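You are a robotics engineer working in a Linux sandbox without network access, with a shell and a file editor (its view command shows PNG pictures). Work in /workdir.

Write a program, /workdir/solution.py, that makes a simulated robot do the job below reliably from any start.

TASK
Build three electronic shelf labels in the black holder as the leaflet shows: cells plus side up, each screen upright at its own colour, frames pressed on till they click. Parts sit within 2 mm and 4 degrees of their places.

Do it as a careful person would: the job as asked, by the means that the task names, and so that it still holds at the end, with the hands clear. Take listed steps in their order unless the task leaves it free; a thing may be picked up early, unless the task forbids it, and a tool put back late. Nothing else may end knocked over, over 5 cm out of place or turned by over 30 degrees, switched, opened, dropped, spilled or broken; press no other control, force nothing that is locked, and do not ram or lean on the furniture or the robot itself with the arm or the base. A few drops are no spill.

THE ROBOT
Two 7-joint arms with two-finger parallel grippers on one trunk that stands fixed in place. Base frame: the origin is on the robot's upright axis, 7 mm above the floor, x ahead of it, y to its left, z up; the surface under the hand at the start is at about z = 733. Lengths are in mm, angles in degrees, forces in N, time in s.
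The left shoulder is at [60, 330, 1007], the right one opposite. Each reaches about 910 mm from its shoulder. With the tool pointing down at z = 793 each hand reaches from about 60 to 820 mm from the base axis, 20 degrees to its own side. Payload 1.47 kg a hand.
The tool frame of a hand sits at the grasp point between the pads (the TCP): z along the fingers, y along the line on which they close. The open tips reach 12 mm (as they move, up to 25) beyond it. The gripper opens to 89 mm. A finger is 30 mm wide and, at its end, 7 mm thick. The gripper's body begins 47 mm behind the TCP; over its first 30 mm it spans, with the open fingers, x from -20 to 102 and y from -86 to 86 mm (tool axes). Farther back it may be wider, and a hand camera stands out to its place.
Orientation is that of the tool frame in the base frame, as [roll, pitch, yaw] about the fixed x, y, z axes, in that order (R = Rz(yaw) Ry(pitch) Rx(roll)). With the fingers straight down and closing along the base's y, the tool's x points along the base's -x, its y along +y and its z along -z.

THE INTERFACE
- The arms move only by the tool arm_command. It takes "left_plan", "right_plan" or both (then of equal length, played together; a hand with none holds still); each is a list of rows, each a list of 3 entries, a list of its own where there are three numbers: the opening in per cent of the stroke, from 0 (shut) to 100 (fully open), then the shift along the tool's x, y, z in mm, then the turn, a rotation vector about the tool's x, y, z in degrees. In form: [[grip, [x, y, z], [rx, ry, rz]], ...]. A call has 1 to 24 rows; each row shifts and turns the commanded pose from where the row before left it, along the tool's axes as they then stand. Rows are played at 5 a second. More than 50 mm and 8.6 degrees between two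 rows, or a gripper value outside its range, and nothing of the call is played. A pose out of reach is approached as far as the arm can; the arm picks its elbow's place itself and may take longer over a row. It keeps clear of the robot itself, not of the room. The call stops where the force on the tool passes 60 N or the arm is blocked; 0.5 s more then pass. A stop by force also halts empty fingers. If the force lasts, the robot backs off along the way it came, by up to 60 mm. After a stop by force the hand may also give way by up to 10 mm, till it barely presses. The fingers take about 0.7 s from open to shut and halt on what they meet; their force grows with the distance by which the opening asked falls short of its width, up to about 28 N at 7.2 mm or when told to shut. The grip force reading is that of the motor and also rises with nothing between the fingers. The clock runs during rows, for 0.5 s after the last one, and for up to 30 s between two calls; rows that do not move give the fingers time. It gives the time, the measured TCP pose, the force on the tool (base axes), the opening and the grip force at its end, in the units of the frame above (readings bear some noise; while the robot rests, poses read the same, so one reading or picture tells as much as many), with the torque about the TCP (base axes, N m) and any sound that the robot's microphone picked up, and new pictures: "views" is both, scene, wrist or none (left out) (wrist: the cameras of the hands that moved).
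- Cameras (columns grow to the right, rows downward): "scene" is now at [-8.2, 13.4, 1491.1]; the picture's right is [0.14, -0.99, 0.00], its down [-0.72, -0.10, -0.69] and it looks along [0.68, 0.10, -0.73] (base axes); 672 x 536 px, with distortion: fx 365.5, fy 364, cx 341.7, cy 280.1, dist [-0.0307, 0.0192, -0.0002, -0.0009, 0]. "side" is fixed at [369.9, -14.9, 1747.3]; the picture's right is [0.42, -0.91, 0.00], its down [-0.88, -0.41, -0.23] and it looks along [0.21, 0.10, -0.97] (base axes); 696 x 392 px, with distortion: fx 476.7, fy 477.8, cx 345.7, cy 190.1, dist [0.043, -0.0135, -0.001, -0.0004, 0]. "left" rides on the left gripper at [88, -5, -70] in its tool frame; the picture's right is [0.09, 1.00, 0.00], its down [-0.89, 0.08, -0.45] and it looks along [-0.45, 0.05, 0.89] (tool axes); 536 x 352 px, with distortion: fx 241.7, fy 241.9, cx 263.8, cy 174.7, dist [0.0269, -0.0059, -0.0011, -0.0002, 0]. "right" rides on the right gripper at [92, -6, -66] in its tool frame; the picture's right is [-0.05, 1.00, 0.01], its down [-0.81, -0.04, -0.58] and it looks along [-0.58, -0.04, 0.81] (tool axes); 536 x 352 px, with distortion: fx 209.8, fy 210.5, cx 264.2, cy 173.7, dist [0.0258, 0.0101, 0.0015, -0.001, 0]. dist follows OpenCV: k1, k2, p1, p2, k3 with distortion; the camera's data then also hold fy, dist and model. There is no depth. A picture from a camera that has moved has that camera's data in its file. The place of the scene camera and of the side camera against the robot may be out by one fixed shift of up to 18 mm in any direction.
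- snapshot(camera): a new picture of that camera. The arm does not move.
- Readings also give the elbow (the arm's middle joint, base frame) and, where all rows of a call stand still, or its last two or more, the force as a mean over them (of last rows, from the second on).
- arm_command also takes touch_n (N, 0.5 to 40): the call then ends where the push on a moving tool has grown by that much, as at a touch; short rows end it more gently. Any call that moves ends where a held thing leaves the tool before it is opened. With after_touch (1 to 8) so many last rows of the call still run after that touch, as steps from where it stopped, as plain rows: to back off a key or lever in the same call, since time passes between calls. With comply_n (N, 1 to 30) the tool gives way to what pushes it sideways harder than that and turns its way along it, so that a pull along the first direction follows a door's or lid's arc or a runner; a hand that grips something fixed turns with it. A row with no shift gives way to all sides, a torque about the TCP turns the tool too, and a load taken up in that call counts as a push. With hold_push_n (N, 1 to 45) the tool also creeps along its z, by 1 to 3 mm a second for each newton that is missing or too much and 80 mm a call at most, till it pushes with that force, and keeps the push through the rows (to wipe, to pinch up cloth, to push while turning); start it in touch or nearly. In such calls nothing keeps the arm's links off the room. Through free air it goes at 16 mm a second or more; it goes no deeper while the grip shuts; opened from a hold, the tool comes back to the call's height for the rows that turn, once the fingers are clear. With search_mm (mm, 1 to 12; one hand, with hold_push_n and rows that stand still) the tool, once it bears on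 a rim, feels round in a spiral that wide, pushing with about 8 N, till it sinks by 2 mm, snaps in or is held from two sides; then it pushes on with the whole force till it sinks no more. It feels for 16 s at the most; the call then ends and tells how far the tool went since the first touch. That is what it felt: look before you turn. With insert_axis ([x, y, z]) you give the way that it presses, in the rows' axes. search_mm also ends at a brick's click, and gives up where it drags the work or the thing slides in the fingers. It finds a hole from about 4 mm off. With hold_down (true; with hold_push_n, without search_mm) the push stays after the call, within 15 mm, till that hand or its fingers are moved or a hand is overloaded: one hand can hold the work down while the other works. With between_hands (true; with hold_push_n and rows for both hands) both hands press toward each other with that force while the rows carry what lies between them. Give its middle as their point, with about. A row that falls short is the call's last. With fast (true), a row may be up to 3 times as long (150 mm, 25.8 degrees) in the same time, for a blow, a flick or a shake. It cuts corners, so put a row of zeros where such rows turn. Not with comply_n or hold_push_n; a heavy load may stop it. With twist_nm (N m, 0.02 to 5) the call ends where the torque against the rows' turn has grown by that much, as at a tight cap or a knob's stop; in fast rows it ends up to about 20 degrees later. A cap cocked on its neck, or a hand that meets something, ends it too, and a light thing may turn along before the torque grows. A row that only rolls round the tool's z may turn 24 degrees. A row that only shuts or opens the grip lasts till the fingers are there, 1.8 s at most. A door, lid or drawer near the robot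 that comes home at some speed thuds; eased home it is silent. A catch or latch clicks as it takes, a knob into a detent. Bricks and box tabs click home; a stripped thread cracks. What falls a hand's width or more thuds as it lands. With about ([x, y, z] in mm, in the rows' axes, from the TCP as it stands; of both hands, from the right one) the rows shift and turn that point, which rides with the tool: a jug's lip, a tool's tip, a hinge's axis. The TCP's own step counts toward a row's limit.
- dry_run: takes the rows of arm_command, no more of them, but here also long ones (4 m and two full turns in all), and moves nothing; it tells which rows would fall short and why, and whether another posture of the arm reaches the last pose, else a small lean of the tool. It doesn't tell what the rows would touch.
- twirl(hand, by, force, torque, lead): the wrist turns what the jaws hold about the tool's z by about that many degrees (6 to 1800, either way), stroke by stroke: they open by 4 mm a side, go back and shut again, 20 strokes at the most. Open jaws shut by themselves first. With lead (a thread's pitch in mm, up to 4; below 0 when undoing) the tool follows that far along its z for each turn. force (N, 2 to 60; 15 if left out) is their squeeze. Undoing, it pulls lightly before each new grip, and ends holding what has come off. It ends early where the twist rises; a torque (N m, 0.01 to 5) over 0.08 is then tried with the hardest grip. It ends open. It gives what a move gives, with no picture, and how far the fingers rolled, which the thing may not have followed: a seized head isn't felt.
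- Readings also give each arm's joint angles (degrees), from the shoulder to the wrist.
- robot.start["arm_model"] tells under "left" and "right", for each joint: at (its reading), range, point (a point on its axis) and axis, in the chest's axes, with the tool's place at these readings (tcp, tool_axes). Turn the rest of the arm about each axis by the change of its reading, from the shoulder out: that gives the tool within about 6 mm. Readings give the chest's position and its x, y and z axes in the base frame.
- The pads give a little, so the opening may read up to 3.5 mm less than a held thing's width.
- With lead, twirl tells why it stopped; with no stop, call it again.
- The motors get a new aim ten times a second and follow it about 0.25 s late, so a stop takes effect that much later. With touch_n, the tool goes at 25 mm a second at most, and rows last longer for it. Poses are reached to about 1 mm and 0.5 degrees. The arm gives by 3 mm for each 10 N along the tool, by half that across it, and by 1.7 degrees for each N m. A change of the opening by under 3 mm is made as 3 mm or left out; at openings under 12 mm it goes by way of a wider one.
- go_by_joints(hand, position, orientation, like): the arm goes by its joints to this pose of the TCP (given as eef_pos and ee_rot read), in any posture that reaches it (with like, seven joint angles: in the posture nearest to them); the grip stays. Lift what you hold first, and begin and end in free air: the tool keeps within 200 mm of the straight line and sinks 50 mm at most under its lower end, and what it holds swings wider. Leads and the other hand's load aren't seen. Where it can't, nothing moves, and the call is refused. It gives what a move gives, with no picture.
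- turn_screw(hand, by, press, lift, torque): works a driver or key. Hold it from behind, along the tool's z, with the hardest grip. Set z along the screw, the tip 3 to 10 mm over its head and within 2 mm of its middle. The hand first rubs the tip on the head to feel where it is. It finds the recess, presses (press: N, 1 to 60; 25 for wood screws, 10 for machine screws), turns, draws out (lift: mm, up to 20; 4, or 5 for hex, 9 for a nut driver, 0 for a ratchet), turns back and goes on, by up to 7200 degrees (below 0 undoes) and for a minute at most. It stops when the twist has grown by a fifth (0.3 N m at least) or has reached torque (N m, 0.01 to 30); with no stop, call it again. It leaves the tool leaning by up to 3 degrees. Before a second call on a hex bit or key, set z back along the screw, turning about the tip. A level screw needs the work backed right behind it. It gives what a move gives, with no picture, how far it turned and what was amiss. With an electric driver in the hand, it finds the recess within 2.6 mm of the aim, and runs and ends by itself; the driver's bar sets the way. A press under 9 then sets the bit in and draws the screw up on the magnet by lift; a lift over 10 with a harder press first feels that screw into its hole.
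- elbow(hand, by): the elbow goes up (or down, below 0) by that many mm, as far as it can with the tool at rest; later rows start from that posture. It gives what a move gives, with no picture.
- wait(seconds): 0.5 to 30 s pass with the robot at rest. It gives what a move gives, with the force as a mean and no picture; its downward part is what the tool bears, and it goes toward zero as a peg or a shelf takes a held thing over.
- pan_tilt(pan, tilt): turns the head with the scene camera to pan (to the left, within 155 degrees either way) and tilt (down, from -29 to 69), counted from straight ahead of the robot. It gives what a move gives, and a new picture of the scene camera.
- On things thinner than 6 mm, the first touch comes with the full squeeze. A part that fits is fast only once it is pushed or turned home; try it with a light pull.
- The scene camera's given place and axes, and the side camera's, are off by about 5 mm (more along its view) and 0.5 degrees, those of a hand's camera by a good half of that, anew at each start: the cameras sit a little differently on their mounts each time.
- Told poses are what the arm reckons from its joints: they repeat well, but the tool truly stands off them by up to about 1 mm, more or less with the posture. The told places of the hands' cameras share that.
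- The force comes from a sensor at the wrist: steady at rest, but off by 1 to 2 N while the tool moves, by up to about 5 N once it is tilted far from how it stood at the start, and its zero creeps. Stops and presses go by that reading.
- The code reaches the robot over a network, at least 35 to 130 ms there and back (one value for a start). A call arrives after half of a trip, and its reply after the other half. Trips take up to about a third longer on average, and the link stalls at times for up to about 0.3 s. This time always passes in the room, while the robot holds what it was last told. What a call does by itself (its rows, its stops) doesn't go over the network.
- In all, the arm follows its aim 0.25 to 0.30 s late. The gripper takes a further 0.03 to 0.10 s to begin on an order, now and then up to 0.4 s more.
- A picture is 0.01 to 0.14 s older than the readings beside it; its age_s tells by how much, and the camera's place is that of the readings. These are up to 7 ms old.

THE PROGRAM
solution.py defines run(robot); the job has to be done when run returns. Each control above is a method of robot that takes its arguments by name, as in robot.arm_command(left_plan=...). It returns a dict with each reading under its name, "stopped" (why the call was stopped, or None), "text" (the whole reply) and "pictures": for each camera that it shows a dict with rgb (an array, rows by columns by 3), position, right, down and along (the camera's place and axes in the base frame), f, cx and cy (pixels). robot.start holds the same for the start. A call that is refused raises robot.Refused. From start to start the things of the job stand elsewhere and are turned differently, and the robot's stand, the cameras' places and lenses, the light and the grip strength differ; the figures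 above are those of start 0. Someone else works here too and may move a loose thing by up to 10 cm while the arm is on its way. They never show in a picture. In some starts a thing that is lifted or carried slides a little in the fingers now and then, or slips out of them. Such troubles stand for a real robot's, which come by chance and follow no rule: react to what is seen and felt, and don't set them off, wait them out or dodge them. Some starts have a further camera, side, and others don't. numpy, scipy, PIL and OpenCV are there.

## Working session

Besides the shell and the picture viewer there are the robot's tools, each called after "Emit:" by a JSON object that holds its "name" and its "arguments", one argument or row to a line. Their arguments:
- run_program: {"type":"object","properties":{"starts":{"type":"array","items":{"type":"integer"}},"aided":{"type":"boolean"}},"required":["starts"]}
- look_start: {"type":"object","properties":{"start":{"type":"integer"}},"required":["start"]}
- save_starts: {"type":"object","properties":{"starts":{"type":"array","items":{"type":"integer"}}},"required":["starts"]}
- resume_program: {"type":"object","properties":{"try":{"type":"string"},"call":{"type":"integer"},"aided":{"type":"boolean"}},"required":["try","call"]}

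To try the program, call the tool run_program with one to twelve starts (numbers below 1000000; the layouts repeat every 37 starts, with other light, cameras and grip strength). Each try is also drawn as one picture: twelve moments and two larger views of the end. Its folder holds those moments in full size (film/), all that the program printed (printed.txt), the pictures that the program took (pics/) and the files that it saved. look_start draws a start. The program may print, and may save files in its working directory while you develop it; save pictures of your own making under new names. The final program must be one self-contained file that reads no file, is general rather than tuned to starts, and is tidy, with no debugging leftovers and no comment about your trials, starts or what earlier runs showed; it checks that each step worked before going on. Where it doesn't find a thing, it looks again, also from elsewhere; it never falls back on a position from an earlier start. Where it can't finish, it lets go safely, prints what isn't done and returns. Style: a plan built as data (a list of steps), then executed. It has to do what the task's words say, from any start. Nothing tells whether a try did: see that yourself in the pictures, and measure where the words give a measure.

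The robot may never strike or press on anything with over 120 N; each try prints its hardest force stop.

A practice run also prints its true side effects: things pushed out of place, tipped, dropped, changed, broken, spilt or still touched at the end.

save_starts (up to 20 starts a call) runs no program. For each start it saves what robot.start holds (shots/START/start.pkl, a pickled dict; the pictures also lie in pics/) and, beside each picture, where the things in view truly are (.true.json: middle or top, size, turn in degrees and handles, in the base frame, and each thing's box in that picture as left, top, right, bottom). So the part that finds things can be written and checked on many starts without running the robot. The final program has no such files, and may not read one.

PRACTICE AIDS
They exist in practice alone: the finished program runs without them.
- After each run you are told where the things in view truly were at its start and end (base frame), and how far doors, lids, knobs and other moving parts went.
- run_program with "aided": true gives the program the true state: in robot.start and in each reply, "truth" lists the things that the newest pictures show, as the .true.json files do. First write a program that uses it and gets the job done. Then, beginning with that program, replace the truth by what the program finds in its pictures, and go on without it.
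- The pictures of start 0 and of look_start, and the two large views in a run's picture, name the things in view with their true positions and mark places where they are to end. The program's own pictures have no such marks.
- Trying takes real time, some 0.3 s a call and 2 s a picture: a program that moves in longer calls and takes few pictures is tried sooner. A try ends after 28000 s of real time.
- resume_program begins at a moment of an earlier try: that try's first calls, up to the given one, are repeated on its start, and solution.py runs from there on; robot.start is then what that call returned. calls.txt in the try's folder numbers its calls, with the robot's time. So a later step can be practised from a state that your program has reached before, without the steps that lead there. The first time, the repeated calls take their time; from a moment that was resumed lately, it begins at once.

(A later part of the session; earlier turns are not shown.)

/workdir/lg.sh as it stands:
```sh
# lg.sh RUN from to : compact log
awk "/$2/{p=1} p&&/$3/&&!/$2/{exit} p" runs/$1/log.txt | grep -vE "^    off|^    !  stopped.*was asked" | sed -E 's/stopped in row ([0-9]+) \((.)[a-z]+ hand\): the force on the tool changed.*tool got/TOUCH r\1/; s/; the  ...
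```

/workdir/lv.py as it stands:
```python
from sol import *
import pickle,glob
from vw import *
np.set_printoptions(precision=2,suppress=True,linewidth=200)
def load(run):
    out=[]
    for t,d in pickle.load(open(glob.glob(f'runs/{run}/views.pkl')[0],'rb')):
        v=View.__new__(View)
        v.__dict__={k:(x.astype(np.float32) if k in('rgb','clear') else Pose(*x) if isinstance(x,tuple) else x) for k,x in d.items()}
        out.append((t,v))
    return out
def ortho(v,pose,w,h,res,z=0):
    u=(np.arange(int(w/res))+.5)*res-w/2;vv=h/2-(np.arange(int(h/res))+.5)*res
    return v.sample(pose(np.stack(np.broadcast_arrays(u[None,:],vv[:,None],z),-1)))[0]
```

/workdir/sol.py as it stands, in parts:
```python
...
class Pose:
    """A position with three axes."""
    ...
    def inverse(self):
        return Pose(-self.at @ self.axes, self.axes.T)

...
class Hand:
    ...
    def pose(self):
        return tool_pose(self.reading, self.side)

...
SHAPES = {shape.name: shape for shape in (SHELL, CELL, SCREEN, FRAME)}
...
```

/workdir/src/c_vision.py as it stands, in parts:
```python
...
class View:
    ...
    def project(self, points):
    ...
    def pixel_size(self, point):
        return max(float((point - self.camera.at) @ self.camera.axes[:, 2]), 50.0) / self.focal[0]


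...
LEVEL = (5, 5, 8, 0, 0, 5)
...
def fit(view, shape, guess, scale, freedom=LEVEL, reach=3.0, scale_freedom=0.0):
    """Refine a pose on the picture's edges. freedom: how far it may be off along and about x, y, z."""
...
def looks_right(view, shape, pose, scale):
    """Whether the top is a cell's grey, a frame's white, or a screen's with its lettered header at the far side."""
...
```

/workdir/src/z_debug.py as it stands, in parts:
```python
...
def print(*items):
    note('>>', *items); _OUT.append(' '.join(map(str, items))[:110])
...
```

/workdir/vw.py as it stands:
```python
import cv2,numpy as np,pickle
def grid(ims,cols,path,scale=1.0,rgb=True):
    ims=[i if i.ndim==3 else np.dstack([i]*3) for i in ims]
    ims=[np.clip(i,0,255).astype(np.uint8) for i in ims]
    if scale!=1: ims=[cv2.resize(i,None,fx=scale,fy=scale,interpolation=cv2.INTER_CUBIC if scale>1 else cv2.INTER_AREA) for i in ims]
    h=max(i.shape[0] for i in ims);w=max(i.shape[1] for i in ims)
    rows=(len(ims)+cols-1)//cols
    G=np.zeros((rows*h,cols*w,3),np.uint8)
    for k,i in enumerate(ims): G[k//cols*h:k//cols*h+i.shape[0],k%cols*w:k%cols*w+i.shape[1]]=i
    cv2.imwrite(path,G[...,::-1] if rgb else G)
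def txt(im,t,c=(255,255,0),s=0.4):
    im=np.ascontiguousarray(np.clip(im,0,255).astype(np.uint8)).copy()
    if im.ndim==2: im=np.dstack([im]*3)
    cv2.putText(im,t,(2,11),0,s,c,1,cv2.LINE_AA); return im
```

Emit:
{"name": "run_program", "arguments": {
  "starts": [7,9],
  "aided": true
}}

```text
start 7: the program ran to its end; ended at 1582 s after 1037 calls; force stops 0; side effects: none; picture: runs/036_start7/film.png
truly, at the start (base frame, mm): label back shell middle [428.0, 263.0, 753.0], turned -90.0 degrees; coin cell middle [561.0, 284.0, 765.0], turned -79.0 degrees; coin cell middle [716.0, -205.0, 765.0], turned -67.0 degrees; white price screen middle [527.0, 186.0, 766.0], turned -77.0 degrees; label back shell middle [448.0, 172.0, 753.0], turned -56.0 degrees; coin cell middle [613.0, 306.0, 765.0], turned 123.0 degrees; coin cell middle [771.0, -183.0, 765.0], turned 101.0 degrees; yellow price screen middle [593.0, 8.0, 766.0], turned -85.0 degrees; label back shell middle [478.0, 57.0, 753.0], turned -64.0 degrees; coin cell middle [666.0, 327.0, 765.0], turned -79.0 degrees; coin cell middle [826.0, -160.0, 765.0], turned -75.0 degrees; red price screen middle [566.0, 97.0, 766.0], turned -80.0 degrees; label front frame middle [573.0, -96.0, 752.0], turned 63.0 degrees; label front frame middle [517.0, -234.0, 752.0], turned 161.0 degrees; label front frame middle [611.0, -208.0, 752.0], turned -114.0 degrees; screen board middle [563.0, 100.0, 756.0], turned -70.0 degrees
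truly, at the end (base frame, mm): label back shell middle [726.0, -13.0, 761.0], turned -81.0 degrees; coin cell middle [698.0, 173.0, 761.0], turned -108.0 degrees; coin cell middle [728.0, -26.0, 761.0], turned -36.0 degrees; white price screen middle [700.0, 161.0, 766.0], turned -82.0 degrees; label back shell middle [713.0, 74.0, 761.0], turned -81.0 degrees; coin cell middle [702.0, 148.0, 761.0], turned 89.0 degrees; coin cell middle [724.0, 0.0, 761.0], turned 126.0 degrees; yellow price screen middle [713.0, 75.0, 766.0], turned -81.0 degrees; label back shell middle [700.0, 161.0, 761.0], turned -82.0 degrees; coin cell middle [711.0, 88.0, 761.0], turned -109.0 degrees; coin cell middle [715.0, 62.0, 761.0], turned -54.0 degrees; red price screen middle [726.0, -12.0, 766.0], turned -81.0 degrees; label front frame middle [700.0, 161.0, 768.0], turned 99.0 degrees; label front frame middle [726.0, -12.0, 770.0], turned 102.0 degrees; label front frame middle [713.0, 74.0, 768.0], turned -82.0 degrees; green header board middle [541.0, -388.0, 790.0], turned -77.0 degrees
press frame 1 home: the frame has left its seat
press frame 3 home: the frame has left its seat
press frame 3 home: the part is not in its seat
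press frame 3 home: the part is not in its seat
press frame 3 home: the part is not in its seat
press frame 3 home: the part is not in its seat
press frame 3 home: the part is not in its seat
Not done: press frame 3 home

start 9: the program ran to its end; ended at 1666 s after 1152 calls; force stops 0; side effects: none; picture: runs/036_start9/film.png
truly, at the start (base frame, mm): label back shell middle [559.0, 21.0, 755.0], turned -111.0 degrees; coin cell middle [705.0, -89.0, 767.0], turned -127.0 degrees; coin cell middle [468.0, -468.0, 767.0], turned 83.0 degrees; white price screen middle [603.0, -103.0, 767.0], turned -129.0 degrees; label back shell middle [487.0, -57.0, 755.0], turned -100.0 degrees; coin cell middle [761.0, -109.0, 767.0], turned 78.0 degrees; coin cell middle [522.0, -475.0, 767.0], turned 66.0 degrees; yellow price screen middle [516.0, -278.0, 767.0], turned -129.0 degrees; label back shell middle [416.0, -246.0, 755.0], turned -79.0 degrees; coin cell middle [815.0, -131.0, 767.0], turned -112.0 degrees; coin cell middle [584.0, -479.0, 767.0], turned -103.0 degrees; red price screen middle [565.0, -186.0, 767.0], turned -108.0 degrees; label front frame middle [334.0, -326.0, 754.0], turned 67.0 degrees; label front frame middle [274.0, -405.0, 754.0], turned 156.0 degrees; label front frame middle [439.0, -359.0, 754.0], turned -139.0 degrees; sign post middle [535.0, -564.0, 834.0], turned -79.0 degrees
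truly, at the end (base frame, mm): label back shell middle [634.0, -294.0, 763.0], turned -121.0 degrees; coin cell middle [690.0, -203.0, 764.0], turned -149.0 degrees; coin cell middle [592.0, -361.0, 764.0], turned 109.0 degrees; white price screen middle [683.0, -215.0, 769.0], turned -121.0 degrees; label back shell middle [682.0, -215.0, 763.0], turned -122.0 degrees; coin cell middle [676.0, -227.0, 764.0], turned 50.0 degrees; yellow price screen middle [633.0, -293.0, 769.0], turned -121.0 degrees; label back shell middle [585.0, -372.0, 763.0], turned -122.0 degrees; coin cell middle [577.0, -385.0, 764.0], turned -131.0 degrees; coin cell middle [641.0, -282.0, 764.0], turned -84.0 degrees; red price screen middle [585.0, -373.0, 769.0], turned -121.0 degrees; label front frame middle [634.0, -294.0, 772.0], turned 59.0 degrees; label front frame middle [274.0, -405.0, 754.0], turned 156.0 degrees; label front frame middle [683.0, -215.0, 772.0], turned -122.0 degrees; sign post middle [444.0, -581.0, 834.0], turned -79.0 degrees; sign post middle [535.0, -564.0, 834.0], turned -79.0 degrees
fit a frame in label 3: the part is not in its seat
fit a frame in label 3: the part is not in its seat
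fit a frame in label 3: the part is not in its seat
fit a frame in label 3: the part is not in its seat
fit a frame in label 3: the part is not in its seat
fit a frame in label 3: the part is not in its seat
Not done: fit a frame in label 3; press frame 1 home; press frame 2 home; press frame 3 home
```

```bash
cd /workdir && grep -hE "TAMP" runs/036_start[79]/log.txt | cut -c8- | tr '\n' ';'; echo; sh lg.sh 036_start7 "fit a frame in label 1" "zzz" 150 | grep -vE "view|  holder|grip|TOUCH| holder" | sed -E 's/ce\[[^]]*\] t[0-9]+ ?//g' | head -100
```

```text
cell left 30.00 [1.38 0.08];cell left 30.00 [ 2.68 -0.12];cell left 30.00 [1.78 0.28];cell right 30.00 [ 2.94 -0.06];cell right 30.00 [2.44 0.84 0.14];cell right 30.00 [2.44 0.14];screen left 30.00 [-0.02 -0.02];screen left 30.00 [-0.12 -0.12];screen right 30.00 [-0.16 -0.16];cell right 30.00 [1.26 0.26];cell right 30.00 [0.56 0.06];cell right 30.00 [ 0.26 -0.14];cell right 30.00 [ 1.66 -0.04];cell right 30.00 [0.16 0.06];cell right 30.00 [0.16 0.26];screen right 30.00 [-0.22 -0.02];screen right 30.00 [ 0.08 -0.22];screen right 30.00 [-0.12  0.08];
fit a frame in label 1 666.40
 leg left cost 0.63 lean 25.00 twist -57.19 [509.12 -237.76 747.14] [699.31 160.96 771.45]
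 confirm 0.22 [6.53 4.11 7.64] h -0.70 0.00
 leg left cost 0.53 lean 25.00 twist 20.06 [608.31 -207.86 753.2 ] [699.31 160.96 771.45]
 confirm 0.98 [0.07 -2.12 2.16] h -0.12 0.00
 confirm 0.80 [0.05 0.11 0.95] h 0.83 0.00
 leg left cost 0.73 lean 25.00 twist -57.82 [516.29 -234.36 755.68] [699.31 160.96 771.45]
 confirm 0.99 [0.01 -0.09 -0.2 ] h 0.00 0.00
 confirm 0.73 [0.54 0.24 0.16] h 0.16 0.00
 leg left cost 0.06 lean 20.00 twist 12.88 [572.44 -95.29 756.52] [699.31 160.96 771.45]
 confirm 0.98 [-1.87 -0.92 -0.84] h 0.20 0.00
 confirm 0.86 [0.13 0.21 0.5 ] h 0.70 0.00
 in hand 0.54 [-0.9 0.15 -2.11] [1.92 0.07 -0.2 ]
 SEATED screen 0.82 [0.53 1. 2.24] [0. 0. 0.05]
 T sc[0.1 0.7 10.5] t0 sh[0.1 0.7 5.5] t0
 in hand 0.85 [0.12 -0.42 0.56] [-3.12 0.09 0.22]
 down [0.26 -0.31 0.09] [-0.8 0.5 0.5]
 bear 9 [-0.1 0.1 -0.7] [-3.3 1.2 11.3] 68.40
 bear 16 [0. 0. -0.8] [-1.6 1.6 17.2] 68.40
 bear 22 [0.2 -0.1 -2.5] [-2. 1.5 22.5] 68.40
 eased [-0.2 0.3 -2.2] [-0.7 0.8 1.3] 68.40
 SEATED frame 0.93 [0.5 0.92 0.94] [-0.33 0.39 -0.01]
 T sc[0.1 0.7 10.5] t0 sh[0.1 0.7 5.5] t0 fr[0.1 0.7 13.5] t0
fit a frame in label 2 756.40
frame seen [(610.0, -207.0, '', 0.86), (517.0, -234.0, '', 0.79)]
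 leg left cost 0.76 lean 25.00 twist -57.76 [516.69 -234.11 754.99] [712.38 73.55 771.45]
 confirm 0.96 [0.47 0.61 0.54] h 0.05 0.00
 confirm 0.78 [-0.07 -0.12 0.02] h 0.07 0.00
 leg left cost 0.59 lean 25.00 twist 19.98 [609.89 -207.33 754.9 ] [712.38 73.55 771.45]
 confirm 0.99 [-1.56 -0.81 0.57] h -0.01 0.00
 confirm 0.83 [0.19 0.07 0.84] h 0.83 0.00
 in hand 0.63 [-0.61 -0.92 -0.07] [0.4 0.06 0. ]
 SEATED screen 0.77 [0.14 0.12 3.16] [0. 0. -0.23]
 T sh[-0.5 -0.3 5.5] t0 sc[-0.5 -0.3 10.5] t0 
 in hand 0.90 [0.01 1.26 -1. ] [-0.83 -0.27 -0.04]
 down [0.28 -0.6 1.09] [-0.7 0.6 1.2]
 bear 9 [0.1 -0.2 -0.3] [-0.4 0.7 11.3] 68.40
 bear 16 [0.1 -0.2 -0.4] [-1.5 1.5 19. ] 68.40
 bear 22 [-0.1 -0.1 -2.1] [-0.4 1.1 22.6] 68.40
 eased [-0.6 0.2 -2. ] [-0.4 0.6 0.8] 68.40
 SEATED frame 0.97 [0.74 -0.25 1.16] [0.17 0.63 -0. ]
 T sh[-0.5 -0.3 5.5] t0 sc[-0.5 -0.3 10.5] t0 fr[0.5 -0.5 13.5] t0
fit a frame in label 3 839.40
frame seen [(517.0, -234.0, '', 0.76)]
 leg right cost 0.31 lean 20.00 twist 58.92 [516.71 -233.58 755.79] [725.45 -13.85 771.45]
 confirm 0.98 [-0.36 0.52 -0.66] h -0.35 0.00
 confirm 0.84 [0.32 0.35 -0.35] h -0.70 0.00
 in hand 0.85 [-1.39 -1.04 -1.77] [2.56 0.19 -0.08]
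 SEATED screen 0.78 [-0.51 -0.19 2.89] [0. 0. -0.13]
 T sh[-0.8 0.7 5.5] t0 sc[-1.9 -0.2 10.5] t0
 in hand 0.80 [0.58 0.76 -2.6 ] [0.51 0.07 -0.01]
 in hand 0.79 [0.23 0.15 0.12] [-0.55 -0.07 0.06]
 down [0.33 -0.14 0.08] [0.3 0.1 0.7]
 bear 9 [-0.1 0. -0.2] [-0.4 -0.4 12.4] 68.40
 bear 16 [-0.2 0. -0.3] [1.3 0.2 18.6] 68.40
 bear 22 [-0.7 0.1 -4.5] [2.7 0.7 20.1] 68.40
 eased [-0.9 -0.2 -4.3] [-0.1 -0.1 1. ] 68.40
 SEATED frame 0.98 [-0.23 0.19 0.71] [0.27 -0.62 -0.07]
 T sh[-0.8 0.7 5.5] t0 sc[-0.8 0.7 10.5] t0 fr[-0.8 0.7 13.5] t0
press frame 1 home 910.70
 top left 60.20 62.00
 top gap 0.81
 press 26 [-0.8 3.8 0.4] [-3.9 4.6 2. ] 58.50
 top gap 1.01
 ! snap None 933.40
 press 35 [-0.4 0.3 1. ] [-1. 0.4 0.7] 60.30
 NOT SEATED frame 0.73 [1.25 0.33 1.93] [-2.8 4.01 -0.24]
 T sc[0.1 0.7 10.5] t0 sh[0.1 0.7 5.5] t0 fr[0.1 0.7 12.5] t0
>> press frame 1 home: the frame has left its seat
press frame 1 home 954.20
 SEATED frame 0.83 [0.57 0.64 -0.54] [-0.6 0.3 0.26]
 T sc[0.1 0.7 10.5] t0 sh[0.1 0.7 5.5] t0 fr[0.1 0.7 12.5] t0
 SEATED frame 0.83 [0.58 0.63 -0.51] [-0.45 0.37 0.27]
 T sc[0.1 0.7 10.5] t0 sh[0.1 0.7 5.5] t0 fr[0.1 0.7 12.5] t0
press frame 2 home 965.80
 top left 60.20 62.00
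 top gap 0.81
 press 26 [-0.3 -0.3 1. ] [-0.5 0.1 0.4] 60.10
 top gap 0.71
 ! snap None 988.50
 press 35 [-0.5 -0.1 1.1] [-0.6 0.4 0.6] 60.80
 SEATED frame 0.78 [-0.32 0.74 0.21] [-0.04 0.26 -0.2 ]
 T sh[-0.3 0.7 5.5] t0 sc[-1.3 0.8 10.5] t0 fr[-0.3 0.7 12.5] t0
press frame 3 home 1007.90
 top right 60.20 62.00
 top gap 0.77
 press 26 [-0.5 0.3 0.5] [-0.5 -0.5 0. ] 68.40
 top gap 2.57
 NOT SEATED frame 1.00 [-0.79 0.5 2.31] [-0.41 -0.22 3.28]
 T sh[-0.8 0.7 5.5] t0 sc[-1.7 0.8 10.5] t0 fr[-1.7 0.8 14.5] t0
>> press frame 3 home: the frame has left its seat
press frame 3 home 1054.10
 NOT SEATED frame 0.98 [-0.68 0.47 2.22] [-0.15 0.39 3.29]
 T sh[-0.8 0.7 5.5] t0 sc[-1.7 0.8 10.5] t0 fr[-1.7 0.8 14.5] t0
 leg right cost 0.04 lean 20.00 twist -13.65 [725.41 -12.1 773.84] [725.45 -13.85 771.45]
 confirm 0.93 [-0.05 0.08 -0.12] h 18.24 0.00
 confirm 0.92 [-0.12 0.19 -0.1 ] h 18.14 0.00
 leg left cost 0.42 lean 25.00 twist 29.26 [706.37 81.28 763.21] [725.45 -13.85 771.45]
 confirm 0.35 [-0.62 2.91 2.19] h 9.92 0.00
 NOT SEATED frame 1.00 [-0.79 0.5 2.32] [-0.14 -0.16 3.27]
```

```bash
cd /workdir && sh lg.sh 036_start9 "fit a frame in label 3" "zzz" 130 | head -12; cat showh.py
```

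```text
fit a frame in label 3 788.20
 leg right cost 1.78 lean 25.00 twist -93.49 [271.66 -405.03 754.9 ] [583.58 -372.97 774.36]
 [view 94] pick 794.40
 confirm 0.91 [-2.65 -1.14 2.35] h -0.29 0.00
 [view 95] pick 798.50
 confirm 0.65 [-0.09 0.18 0.49] h 0.20 0.00
 [view 96] view_over 805.50
 [view 97] view_over 808.50
 [view 98] view_over 812.30
 [view 99] view_over 815.20
 [view 100] view_over 818.20
frame seen [(271.0, -405.0, '', 0.8), (687.0, -206.0, '', 0.72)]
"showh.py RUN:i,j,k ... : crops around the held part with the expected outline"
from lv import *
import sys
ims=[]
for a in sys.argv[1:]:
  run,I=a.split(':');V=load(run)
  for i in map(int,I.split(',')):
    t,v=V[i];c=v.ctx;k=c['scale'];s=c['seat'];sh=SHAPES[s[0]]
    P=v.tool@Pose(*c['grip']).inverse();u,w=v.project(P.at);r=50/v.pixel_size(P.at)
    z=440/(2*r);M=np.array([[z,0,220-z*u],[0,z,130-z*w]])
    im=txt(cv2.warpAffine(v.rgb,M,(440,230),flags=cv2.INTER_CUBIC),f'{run} {i} {t} {s}')
    for p in v.project(P(sh.edges[:,:3]*k)): cv2.circle(im,tuple((M@[*p,1]).round().astype(int).tolist()),1,(255,0,0),-1)
    ims.append(im)
grid(ims,3,'v/a.png')
```

```bash
cd /workdir && ls runs | tr '\n' ' '; echo; grep -lE "^TOP" runs/*/log.txt | tr '\n' ' '; echo; grep -hE "^TOP|snap" runs/*/log.txt | grep -B1 -A0 "snap" | grep -E "^TOP" | cut -c1-70 | head -30; for f in p1 p2 p3 p4 p5 p6 p7 p8; do echo "== $f"; grep -E "goto|for " exp/$f.py | cut -c1-150 | head -5; done
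```

```text
003_start1 004_start0 005_start0 006_start0 007_start0 008_start1 008_start10 008_start14 008_start20 008_start30 008_start4 008_start5 008_start8 009_start1 010_start1 011_start5 012_start5 013_start5 014_start0 014_start42 014_start5 015_start42 016_start1 016_start4 016_start5 017_start1 018_start1 019_start1 020_start1 021_start4 022_start1 022_start13 022_start14 022_start21 022_start4 022_start8 023_start1 024_start1 025_start21 026_start21 027_start14 028_start13 028_start14 028_start2 028_start3 028_start6 028_start7 028_start8 028_start9 029_start7 030_start7 031_start7 032_start7 033_start2 033_start6 033_start7 033_start9 034_start7 035_start7 036_start7 036_start9 
runs/017_start1/log.txt runs/018_start1/log.txt runs/019_start1/log.txt runs/020_start1/log.txt runs/021_start4/log.txt runs/023_start1/log.txt runs/024_start1/log.txt runs/025_start21/log.txt runs/026_start21/log.txt runs/029_start7/log.txt runs/030_start7/log.txt runs/031_start7/log.txt runs/032_start7/log.txt 
TOP right 0 25 30 34.39 1.18 34.30
TOP right 0 20 90 68.68 1.35 69.10
TOP right 0 30 90 0 2.01 0.00
TOP right 0 0 90 30.05 0 0 0.96 30.00
TOP left 0 25 -60 37.00 0 0 0.62 36.80
TOP left -1 20 0 64.40 0 0 0.90 65.20
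TOP right 1 20 60 37.00 0 0 1.17 37.60
TOP left 0 25 0 62.26 0 0 0.72 62.80
TOP left -1 20 0 62.26 0 0 1.04 62.00
TOP right 1 20 0 62.26 0 0 1.20 62.80
TOP left 0 58 0 51.69 0 0 0.83 51.50
TOP right 1 45 0 51.69 0 0 1.06 51.50
TOP right 1 62 0 58.21 0 0 0.74 58.50
TOP left 0 50 0 58.21 0 0 0.86 58.80
TOP left -1 62 0 55.21 0 0 1.86 55.60
== p1
    for _ in range(40):
== p2
    for _ in range(40):
== p3
    for _ in range(40):
== p4
def goto(b,hand,bay,lean,phi,opening,y=0):
    for _ in range(40):
    goto(b,L,-1,20,90,0,-19*s);c=learn(L,20);note('c',c)
    for F in (35,45):
        goto(b,L,-1,20,90,64*s);quick(L,c,F)
== p5
def goto(b,hand,bay,lean,phi,opening,y=0):
    for _ in range(40):
    for f in F:
            state(hand,start,idle,'hp %d'%f);note(hand.reading['time_s']-t,[l for l in hand.reading['text'].split('\n') if not l.startswith(('left_','
    goto(b,L,-1,20,90,0,-19*s);hp(L,[15])
== p6
    note('     T',[(t['name'].split()[-1],t['centre'],t.get('tilt')) for t in T if 'centre' in t and apart(t['centre'],near)<r and any(n in t['name'] 
def goto(b,hand,bay,lean,swing,opening,x=0,y=0):
    for f in F:
    for _ in range(8):
    for x,y in ((0,-18.5),(0,15.5),(33,0)):
== p7
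    note('     T',[(t['name'].split()[-1],t['centre'],t.get('tilt')) for t in T if 'centre' in t and apart(t['centre'],near)<r and any(n in t['name'] 
def goto(b,hand,bay,lean,swing,opening,x=0,y=0):
    for f in F:
    for _ in range(8):
    for f in F:
== p8
    note('     T',[(t['name'].split()[-1],t['centre'],t.get('tilt')) for t in T if 'centre' in t and apart(t['centre'],near)<r and any(n in t['name'] 
def goto(b,hand,bay,lean,swing,opening,x=0,y=0):
    for f in F:
    for _ in range(8):
    for f in F:
```

```bash
cd /workdir && for r in 017_start1 018_start1 019_start1 020_start1 021_start4 023_start1 024_start1 029_start7 030_start7 031_start7 032_start7; do echo "== $r"; grep -hE "^TOP|snap|  hp|  arc" runs/$r/log.txt | sed -E 's/\[ +/[/g; s/ +/ /g' | awk '/^TOP/{if(l)print l; printf "%s => ", $0; l=" "; next} /snap/{printf "SNAP "; next} {l=$0} END{print l}' | cut -c1-150; done
```

```text
== 017_start1
TOP left -1 0 64.39 -0.23 64.30 =>  
TOP left -1 20 68.68 -0.05 68.40 =>  
TOP right 0 10 68.68 1.32 68.40 =>  
== 018_start1
TOP left -1 20 0 28.84 -0.17 29.30 =>  
TOP left -1 25 45 43.69 -0.29 43.90 =>  
TOP right 0 25 30 34.39 1.18 34.30 => SNAP  
== 019_start1
TOP right 0 20 90 0 0.84 0.00 =>  
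TOP right 0 20 90 0 0.84 0.00 =>  
TOP left -1 20 0 20 -0.03 19.90 =>  
TOP left -1 25 30 24 1.28 24.70 =>  
== 020_start1
TOP left -1 20 90 0 -0.46 0.00 =>  
TOP left -1 20 90 68.68 -0.25 69.10 =>  
TOP left -1 20 90 68.68 -0.05 68.90 =>  
TOP left -1 20 90 68.68 0.15 68.40 =>  
TOP right 0 20 90 0 0.94 0.00 =>  
TOP right 0 20 90 0 0.94 0.00 =>  
TOP right 0 20 90 68.68 1.35 69.10 => SNAP  
TOP right 0 20 90 68.68 -0.15 68.90 =>  
== 021_start4
TOP left -1 20 90 0 -1.03 0.00 =>  hp 15 [-0.2 0. -0.5] [-0.4 -1.04 0.06] [-0.1 0. 15.5] 0.00 22.50
TOP left -1 20 90 0 -1.03 0.00 =>  hp 45 [-0.2 -0.4 -0.1] [-0.86 -2.6 0.02] [-3.1 0.8 4.2] 0.00 22.00
TOP right 0 30 90 0 2.01 0.00 =>  hp 45 [-0.3 -0.6 -0.1] [1.9 -3.33 0.03] [-4.5 -2.9 8.3] 0.00 21.90
== 023_start1
TOP right 0 20 0 0 0.00 -19.85 0.68 0.00 =>  hp 36 [0.05 0.57 -1.94] [-3.6 -5. 40.2] 0.00 19.50
== 024_start1
TOP right 0 20 0 0 0.00 -19.85 0.68 0.00 =>  hp 36 [0.05 0.57 -1.94] [-3.6 -5. 40.2] 0.00 19.50
TOP right 0 20 0 0 0.00 16.63 0.78 0.00 =>  hp 36 [0.54 0.49 -1.78] [-1.5 -3.2 38.2] 0.00 18.90
TOP right 0 20 0 0 35.41 0.00 0.68 0.00 =>  hp 36 [0.35 0.3 -1.65] [-1.6 -2.6 38.4] 0.00 18.90
TOP right 0 0 90 30.05 0 0 0.96 30.00 => SNAP  hp 34 [-2.09 0.83 -2.81] [-4.6 -1. 36.1] 31.90 8.50
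TOP right 1 0 90 30.05 0 0 -0.24 30.50 =>  hp 45 [-2.34 0.5 -1.52] [-9.4 -4.5 51.2] 33.10 12.10
TOP right 1 15 90 30.05 0 0 -0.37 30.50 =>  hp 38 [-6.41 1.98 -2.37] [-1.3 -1.1 4. ] 30.50 0.00
== 029_start7
TOP left -1 20 0 54.68 0 0 1.83 54.30 =>  arc 47 [0.4 1.1 0.4] M[-0.13, -0.01, -0.04] [-0.14 3.16 -0.62] [0.3 1.4 1.6] 61.60 0.10
TOP left 0 20 0 54.68 0 0 0.93 54.30 =>  arc 40 [-0.8 0.3 -0.2] M[-0.14, -0.08, -0.03] [1.8 -6.93 -2.82] [-1.6 0.7 3.2] 52.00 0.00
== 030_start7
TOP left 0 20 0 50 0 0 0.70 50.40 =>  
TOP left 0 0 0 50 0 0 2.45 49.90 =>  
== 031_start7
TOP left 0 58 0 51.69 0 0 0.83 51.50 => SNAP  arc 40 [-1.3 -1.9 0.3] [2.19 -4.43 -2.5 ] [-1.6 0.1 2.4] 48.40 0.00
TOP left -1 58 0 51.69 0 0 1.93 51.20 =>  arc 47 [0.4 -1.9 -0. ] [1.08 -1.7 -0.68] [-3.4 1. 5.1] 49.10 0.60
TOP right 1 45 0 51.69 0 0 1.06 51.50 => SNAP  arc 40 [-1. -1.2 0.2] [2.66 -5.07 -2.6 ] [-2.1 -2.3 4.5] 47.60 1.50
== 032_start7
TOP right 1 62 0 58.21 0 0 0.74 58.50 => SNAP  
TOP right 1 62 0 58.21 0 0 -0.26 58.50 =>  
TOP right 1 62 0 61.21 0 0 -0.17 61.10 =>  
TOP right 1 62 0 55.21 0 0 -0.22 55.60 =>  
TOP left 0 50 0 58.21 0 0 0.96 58.50 =>  
TOP left 0 50 0 58.21 0 0 0.86 58.80 => SNAP  
TOP left 0 50 0 61.21 0 0 -0.14 61.10 =>  
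TOP left 0 50 0 55.21 0 0 -0.30 55.60 =>  
TOP left -1 62 0 58.21 0 0 1.82 58.50 =>  
TOP left -1 62 0 58.21 0 0 1.62 58.50 =>  
TOP left -1 62 0 61.21 0 0 1.61 60.80 =>  
TOP left -1 62 0 55.21 0 0 1.86 55.60 =>  
```

```bash
cd /workdir && grep -n "view_over" runs/036_start7/log.txt | awk -F'[] ]+' '$6>900 && $6<1060 {print $3,$5}' | head; grep -E "view .*view_over (9[0-9][0-9]|10[0-5][0-9])\." runs/036_start7/log.txt; python - <<'E'
from lv import *
V=load('036_start7');ims=[]
for i,(t,v) in enumerate(V):
    if t=='pick' and v.ctx['seat'][0]=='frame' and len(ims)<2 and i>90:
        p=Pose(*v.ctx['start']).at;u,w=v.project(p);r=50/v.pixel_size(p);z=660/(2*r)
        ims.append(txt(cv2.warpAffine(v.rgb,np.array([[z,0,330-z*u],[0,z,200-z*w]]),(660,400),flags=cv2.INTER_CUBIC),str(i)))
for i in (len(V)-1,):
  pass
ii=[i for i,(t,v) in enumerate(V) if t=='pick' and v.ctx['seat']==('frame',1,0)][2:4]
for i in ii:
        t,v=V[i];p=Pose(*v.ctx['start']).at;u,w=v.project(p);r=60/v.pixel_size(p);z=660/(2*r)
        ims.append(txt(cv2.warpAffine(v.rgb,np.array([[z,0,330-z*u],[0,z,200-z*w]]),(660,400),flags=cv2.INTER_CUBIC),str(i)))
grid(ims,2,'v/a.png')
E
```

```text
  [view 111] view_over 904.40
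  [view 112] view_over 948.90
  [view 113] view_over 959.50
  [view 114] view_over 961.20
  [view 115] view_over 1003.80
  [view 116] view_over 1048.30
```

View /workdir/v/a.png

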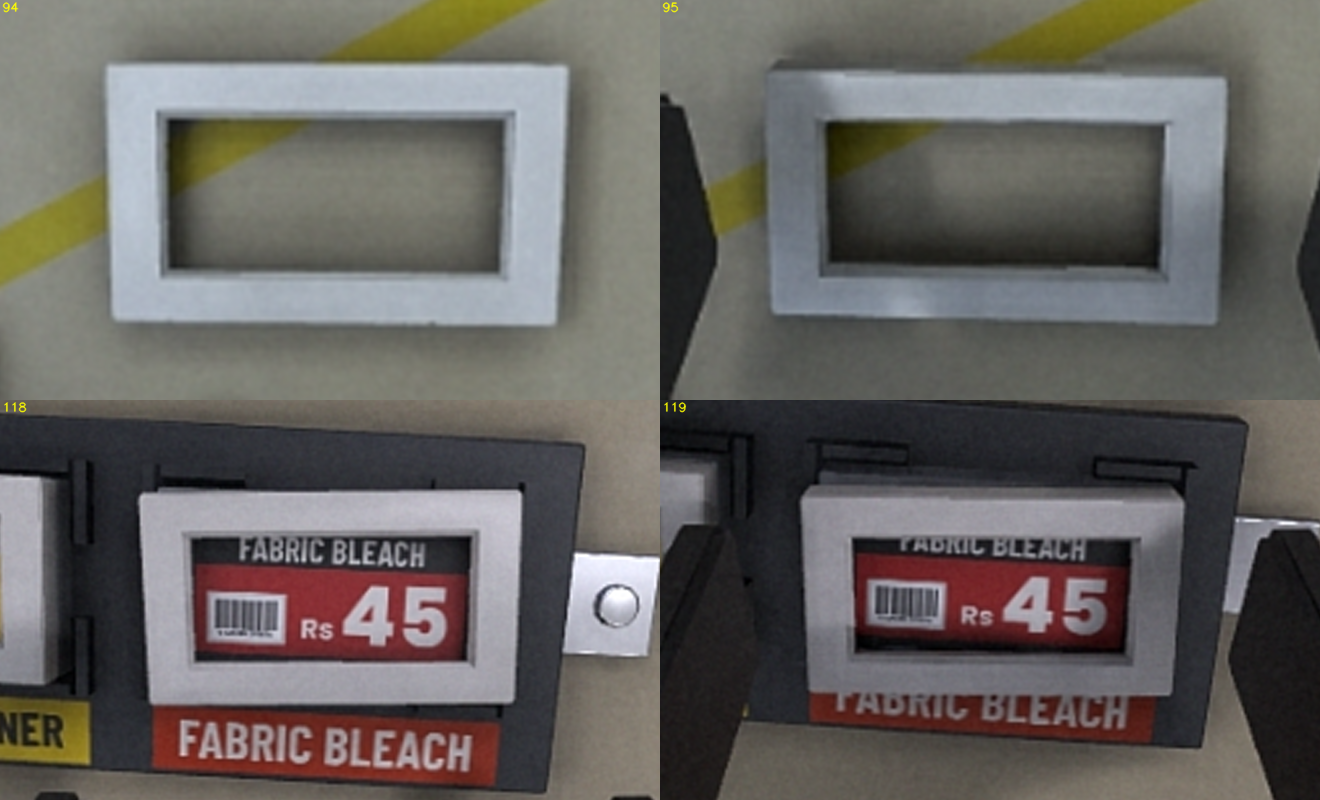

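```bash
cd /workdir && cat > t34.py <<'E'
from lv import *
R={}
for run in sorted(r.split('/')[1] for r in glob.glob('runs/033_*')+glob.glob('runs/036_*')):
    V=load(run)
    for i in range(1,len(V)):
        (t0,v0),(t,v)=V[i-1],V[i]
        if t==t0=='pick' and v.ctx['start']==v0.ctx['start']:
            sh=SHAPES[v.ctx['seat'][0]];k=v.ctx['scale'];a=fit(v0,sh,Pose(*v.ctx['start']),k,LEVEL,4)
            if a.quality<0.7 or not looks_right(v0,sh,a.pose,k): continue
            b=fit(v,sh,a.pose,k,(1,1,0.3,0,0,1),2)
            w=max(fit(v,sh,a.pose@Pose((x,y,0)),k,(1,1,0.3,0,0,1),2).quality for x,y in((15,0),(-15,0),(0,8),(0,-8),(0,15),(0,-15),(25,0),(-28,0)))
            R.setdefault(sh.name,[]).append([a.quality,b.quality,w,*a.pose.inverse()(b.pose.at)])
for k,X in R.items():
    X=np.array(X);print(k,len(X),*[np.percentile(X[:,j],[0,10,50,100]) for j in range(3)],X[:,3:].mean(0),X[:,3:].std(0))
E
python t34.py | sed -E 's/ +/ /g'
```

```text
shell 18 [0.77 0.79 0.87 0.93] [0.74 0.79 0.87 0.92] [0.44 0.45 0.48 0.54] [-0.05 0.25 -0.05] [0.19 0.3 0.23]
cell 36 [0.93 0.95 0.97 0.99] [0.93 0.94 0.97 0.98] [0.13 0.14 0.17 0.26] [ 0.02 -0.4 0.04] [0.15 0.18 0.04]
screen 25 [0.83 0.87 0.94 0.99] [0.83 0.87 0.95 0.99] [0.63 0.67 0.73 0.79] [-0. -0.1 -0.05] [0.17 0.34 0.11]
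frame 77 [0.71 0.86 0.93 0.99] [0.1 0.61 0.74 0.96] [0.15 0.42 0.49 0.65] [0.08 0.1 0.08] [0.21 0.3 0.26]
```

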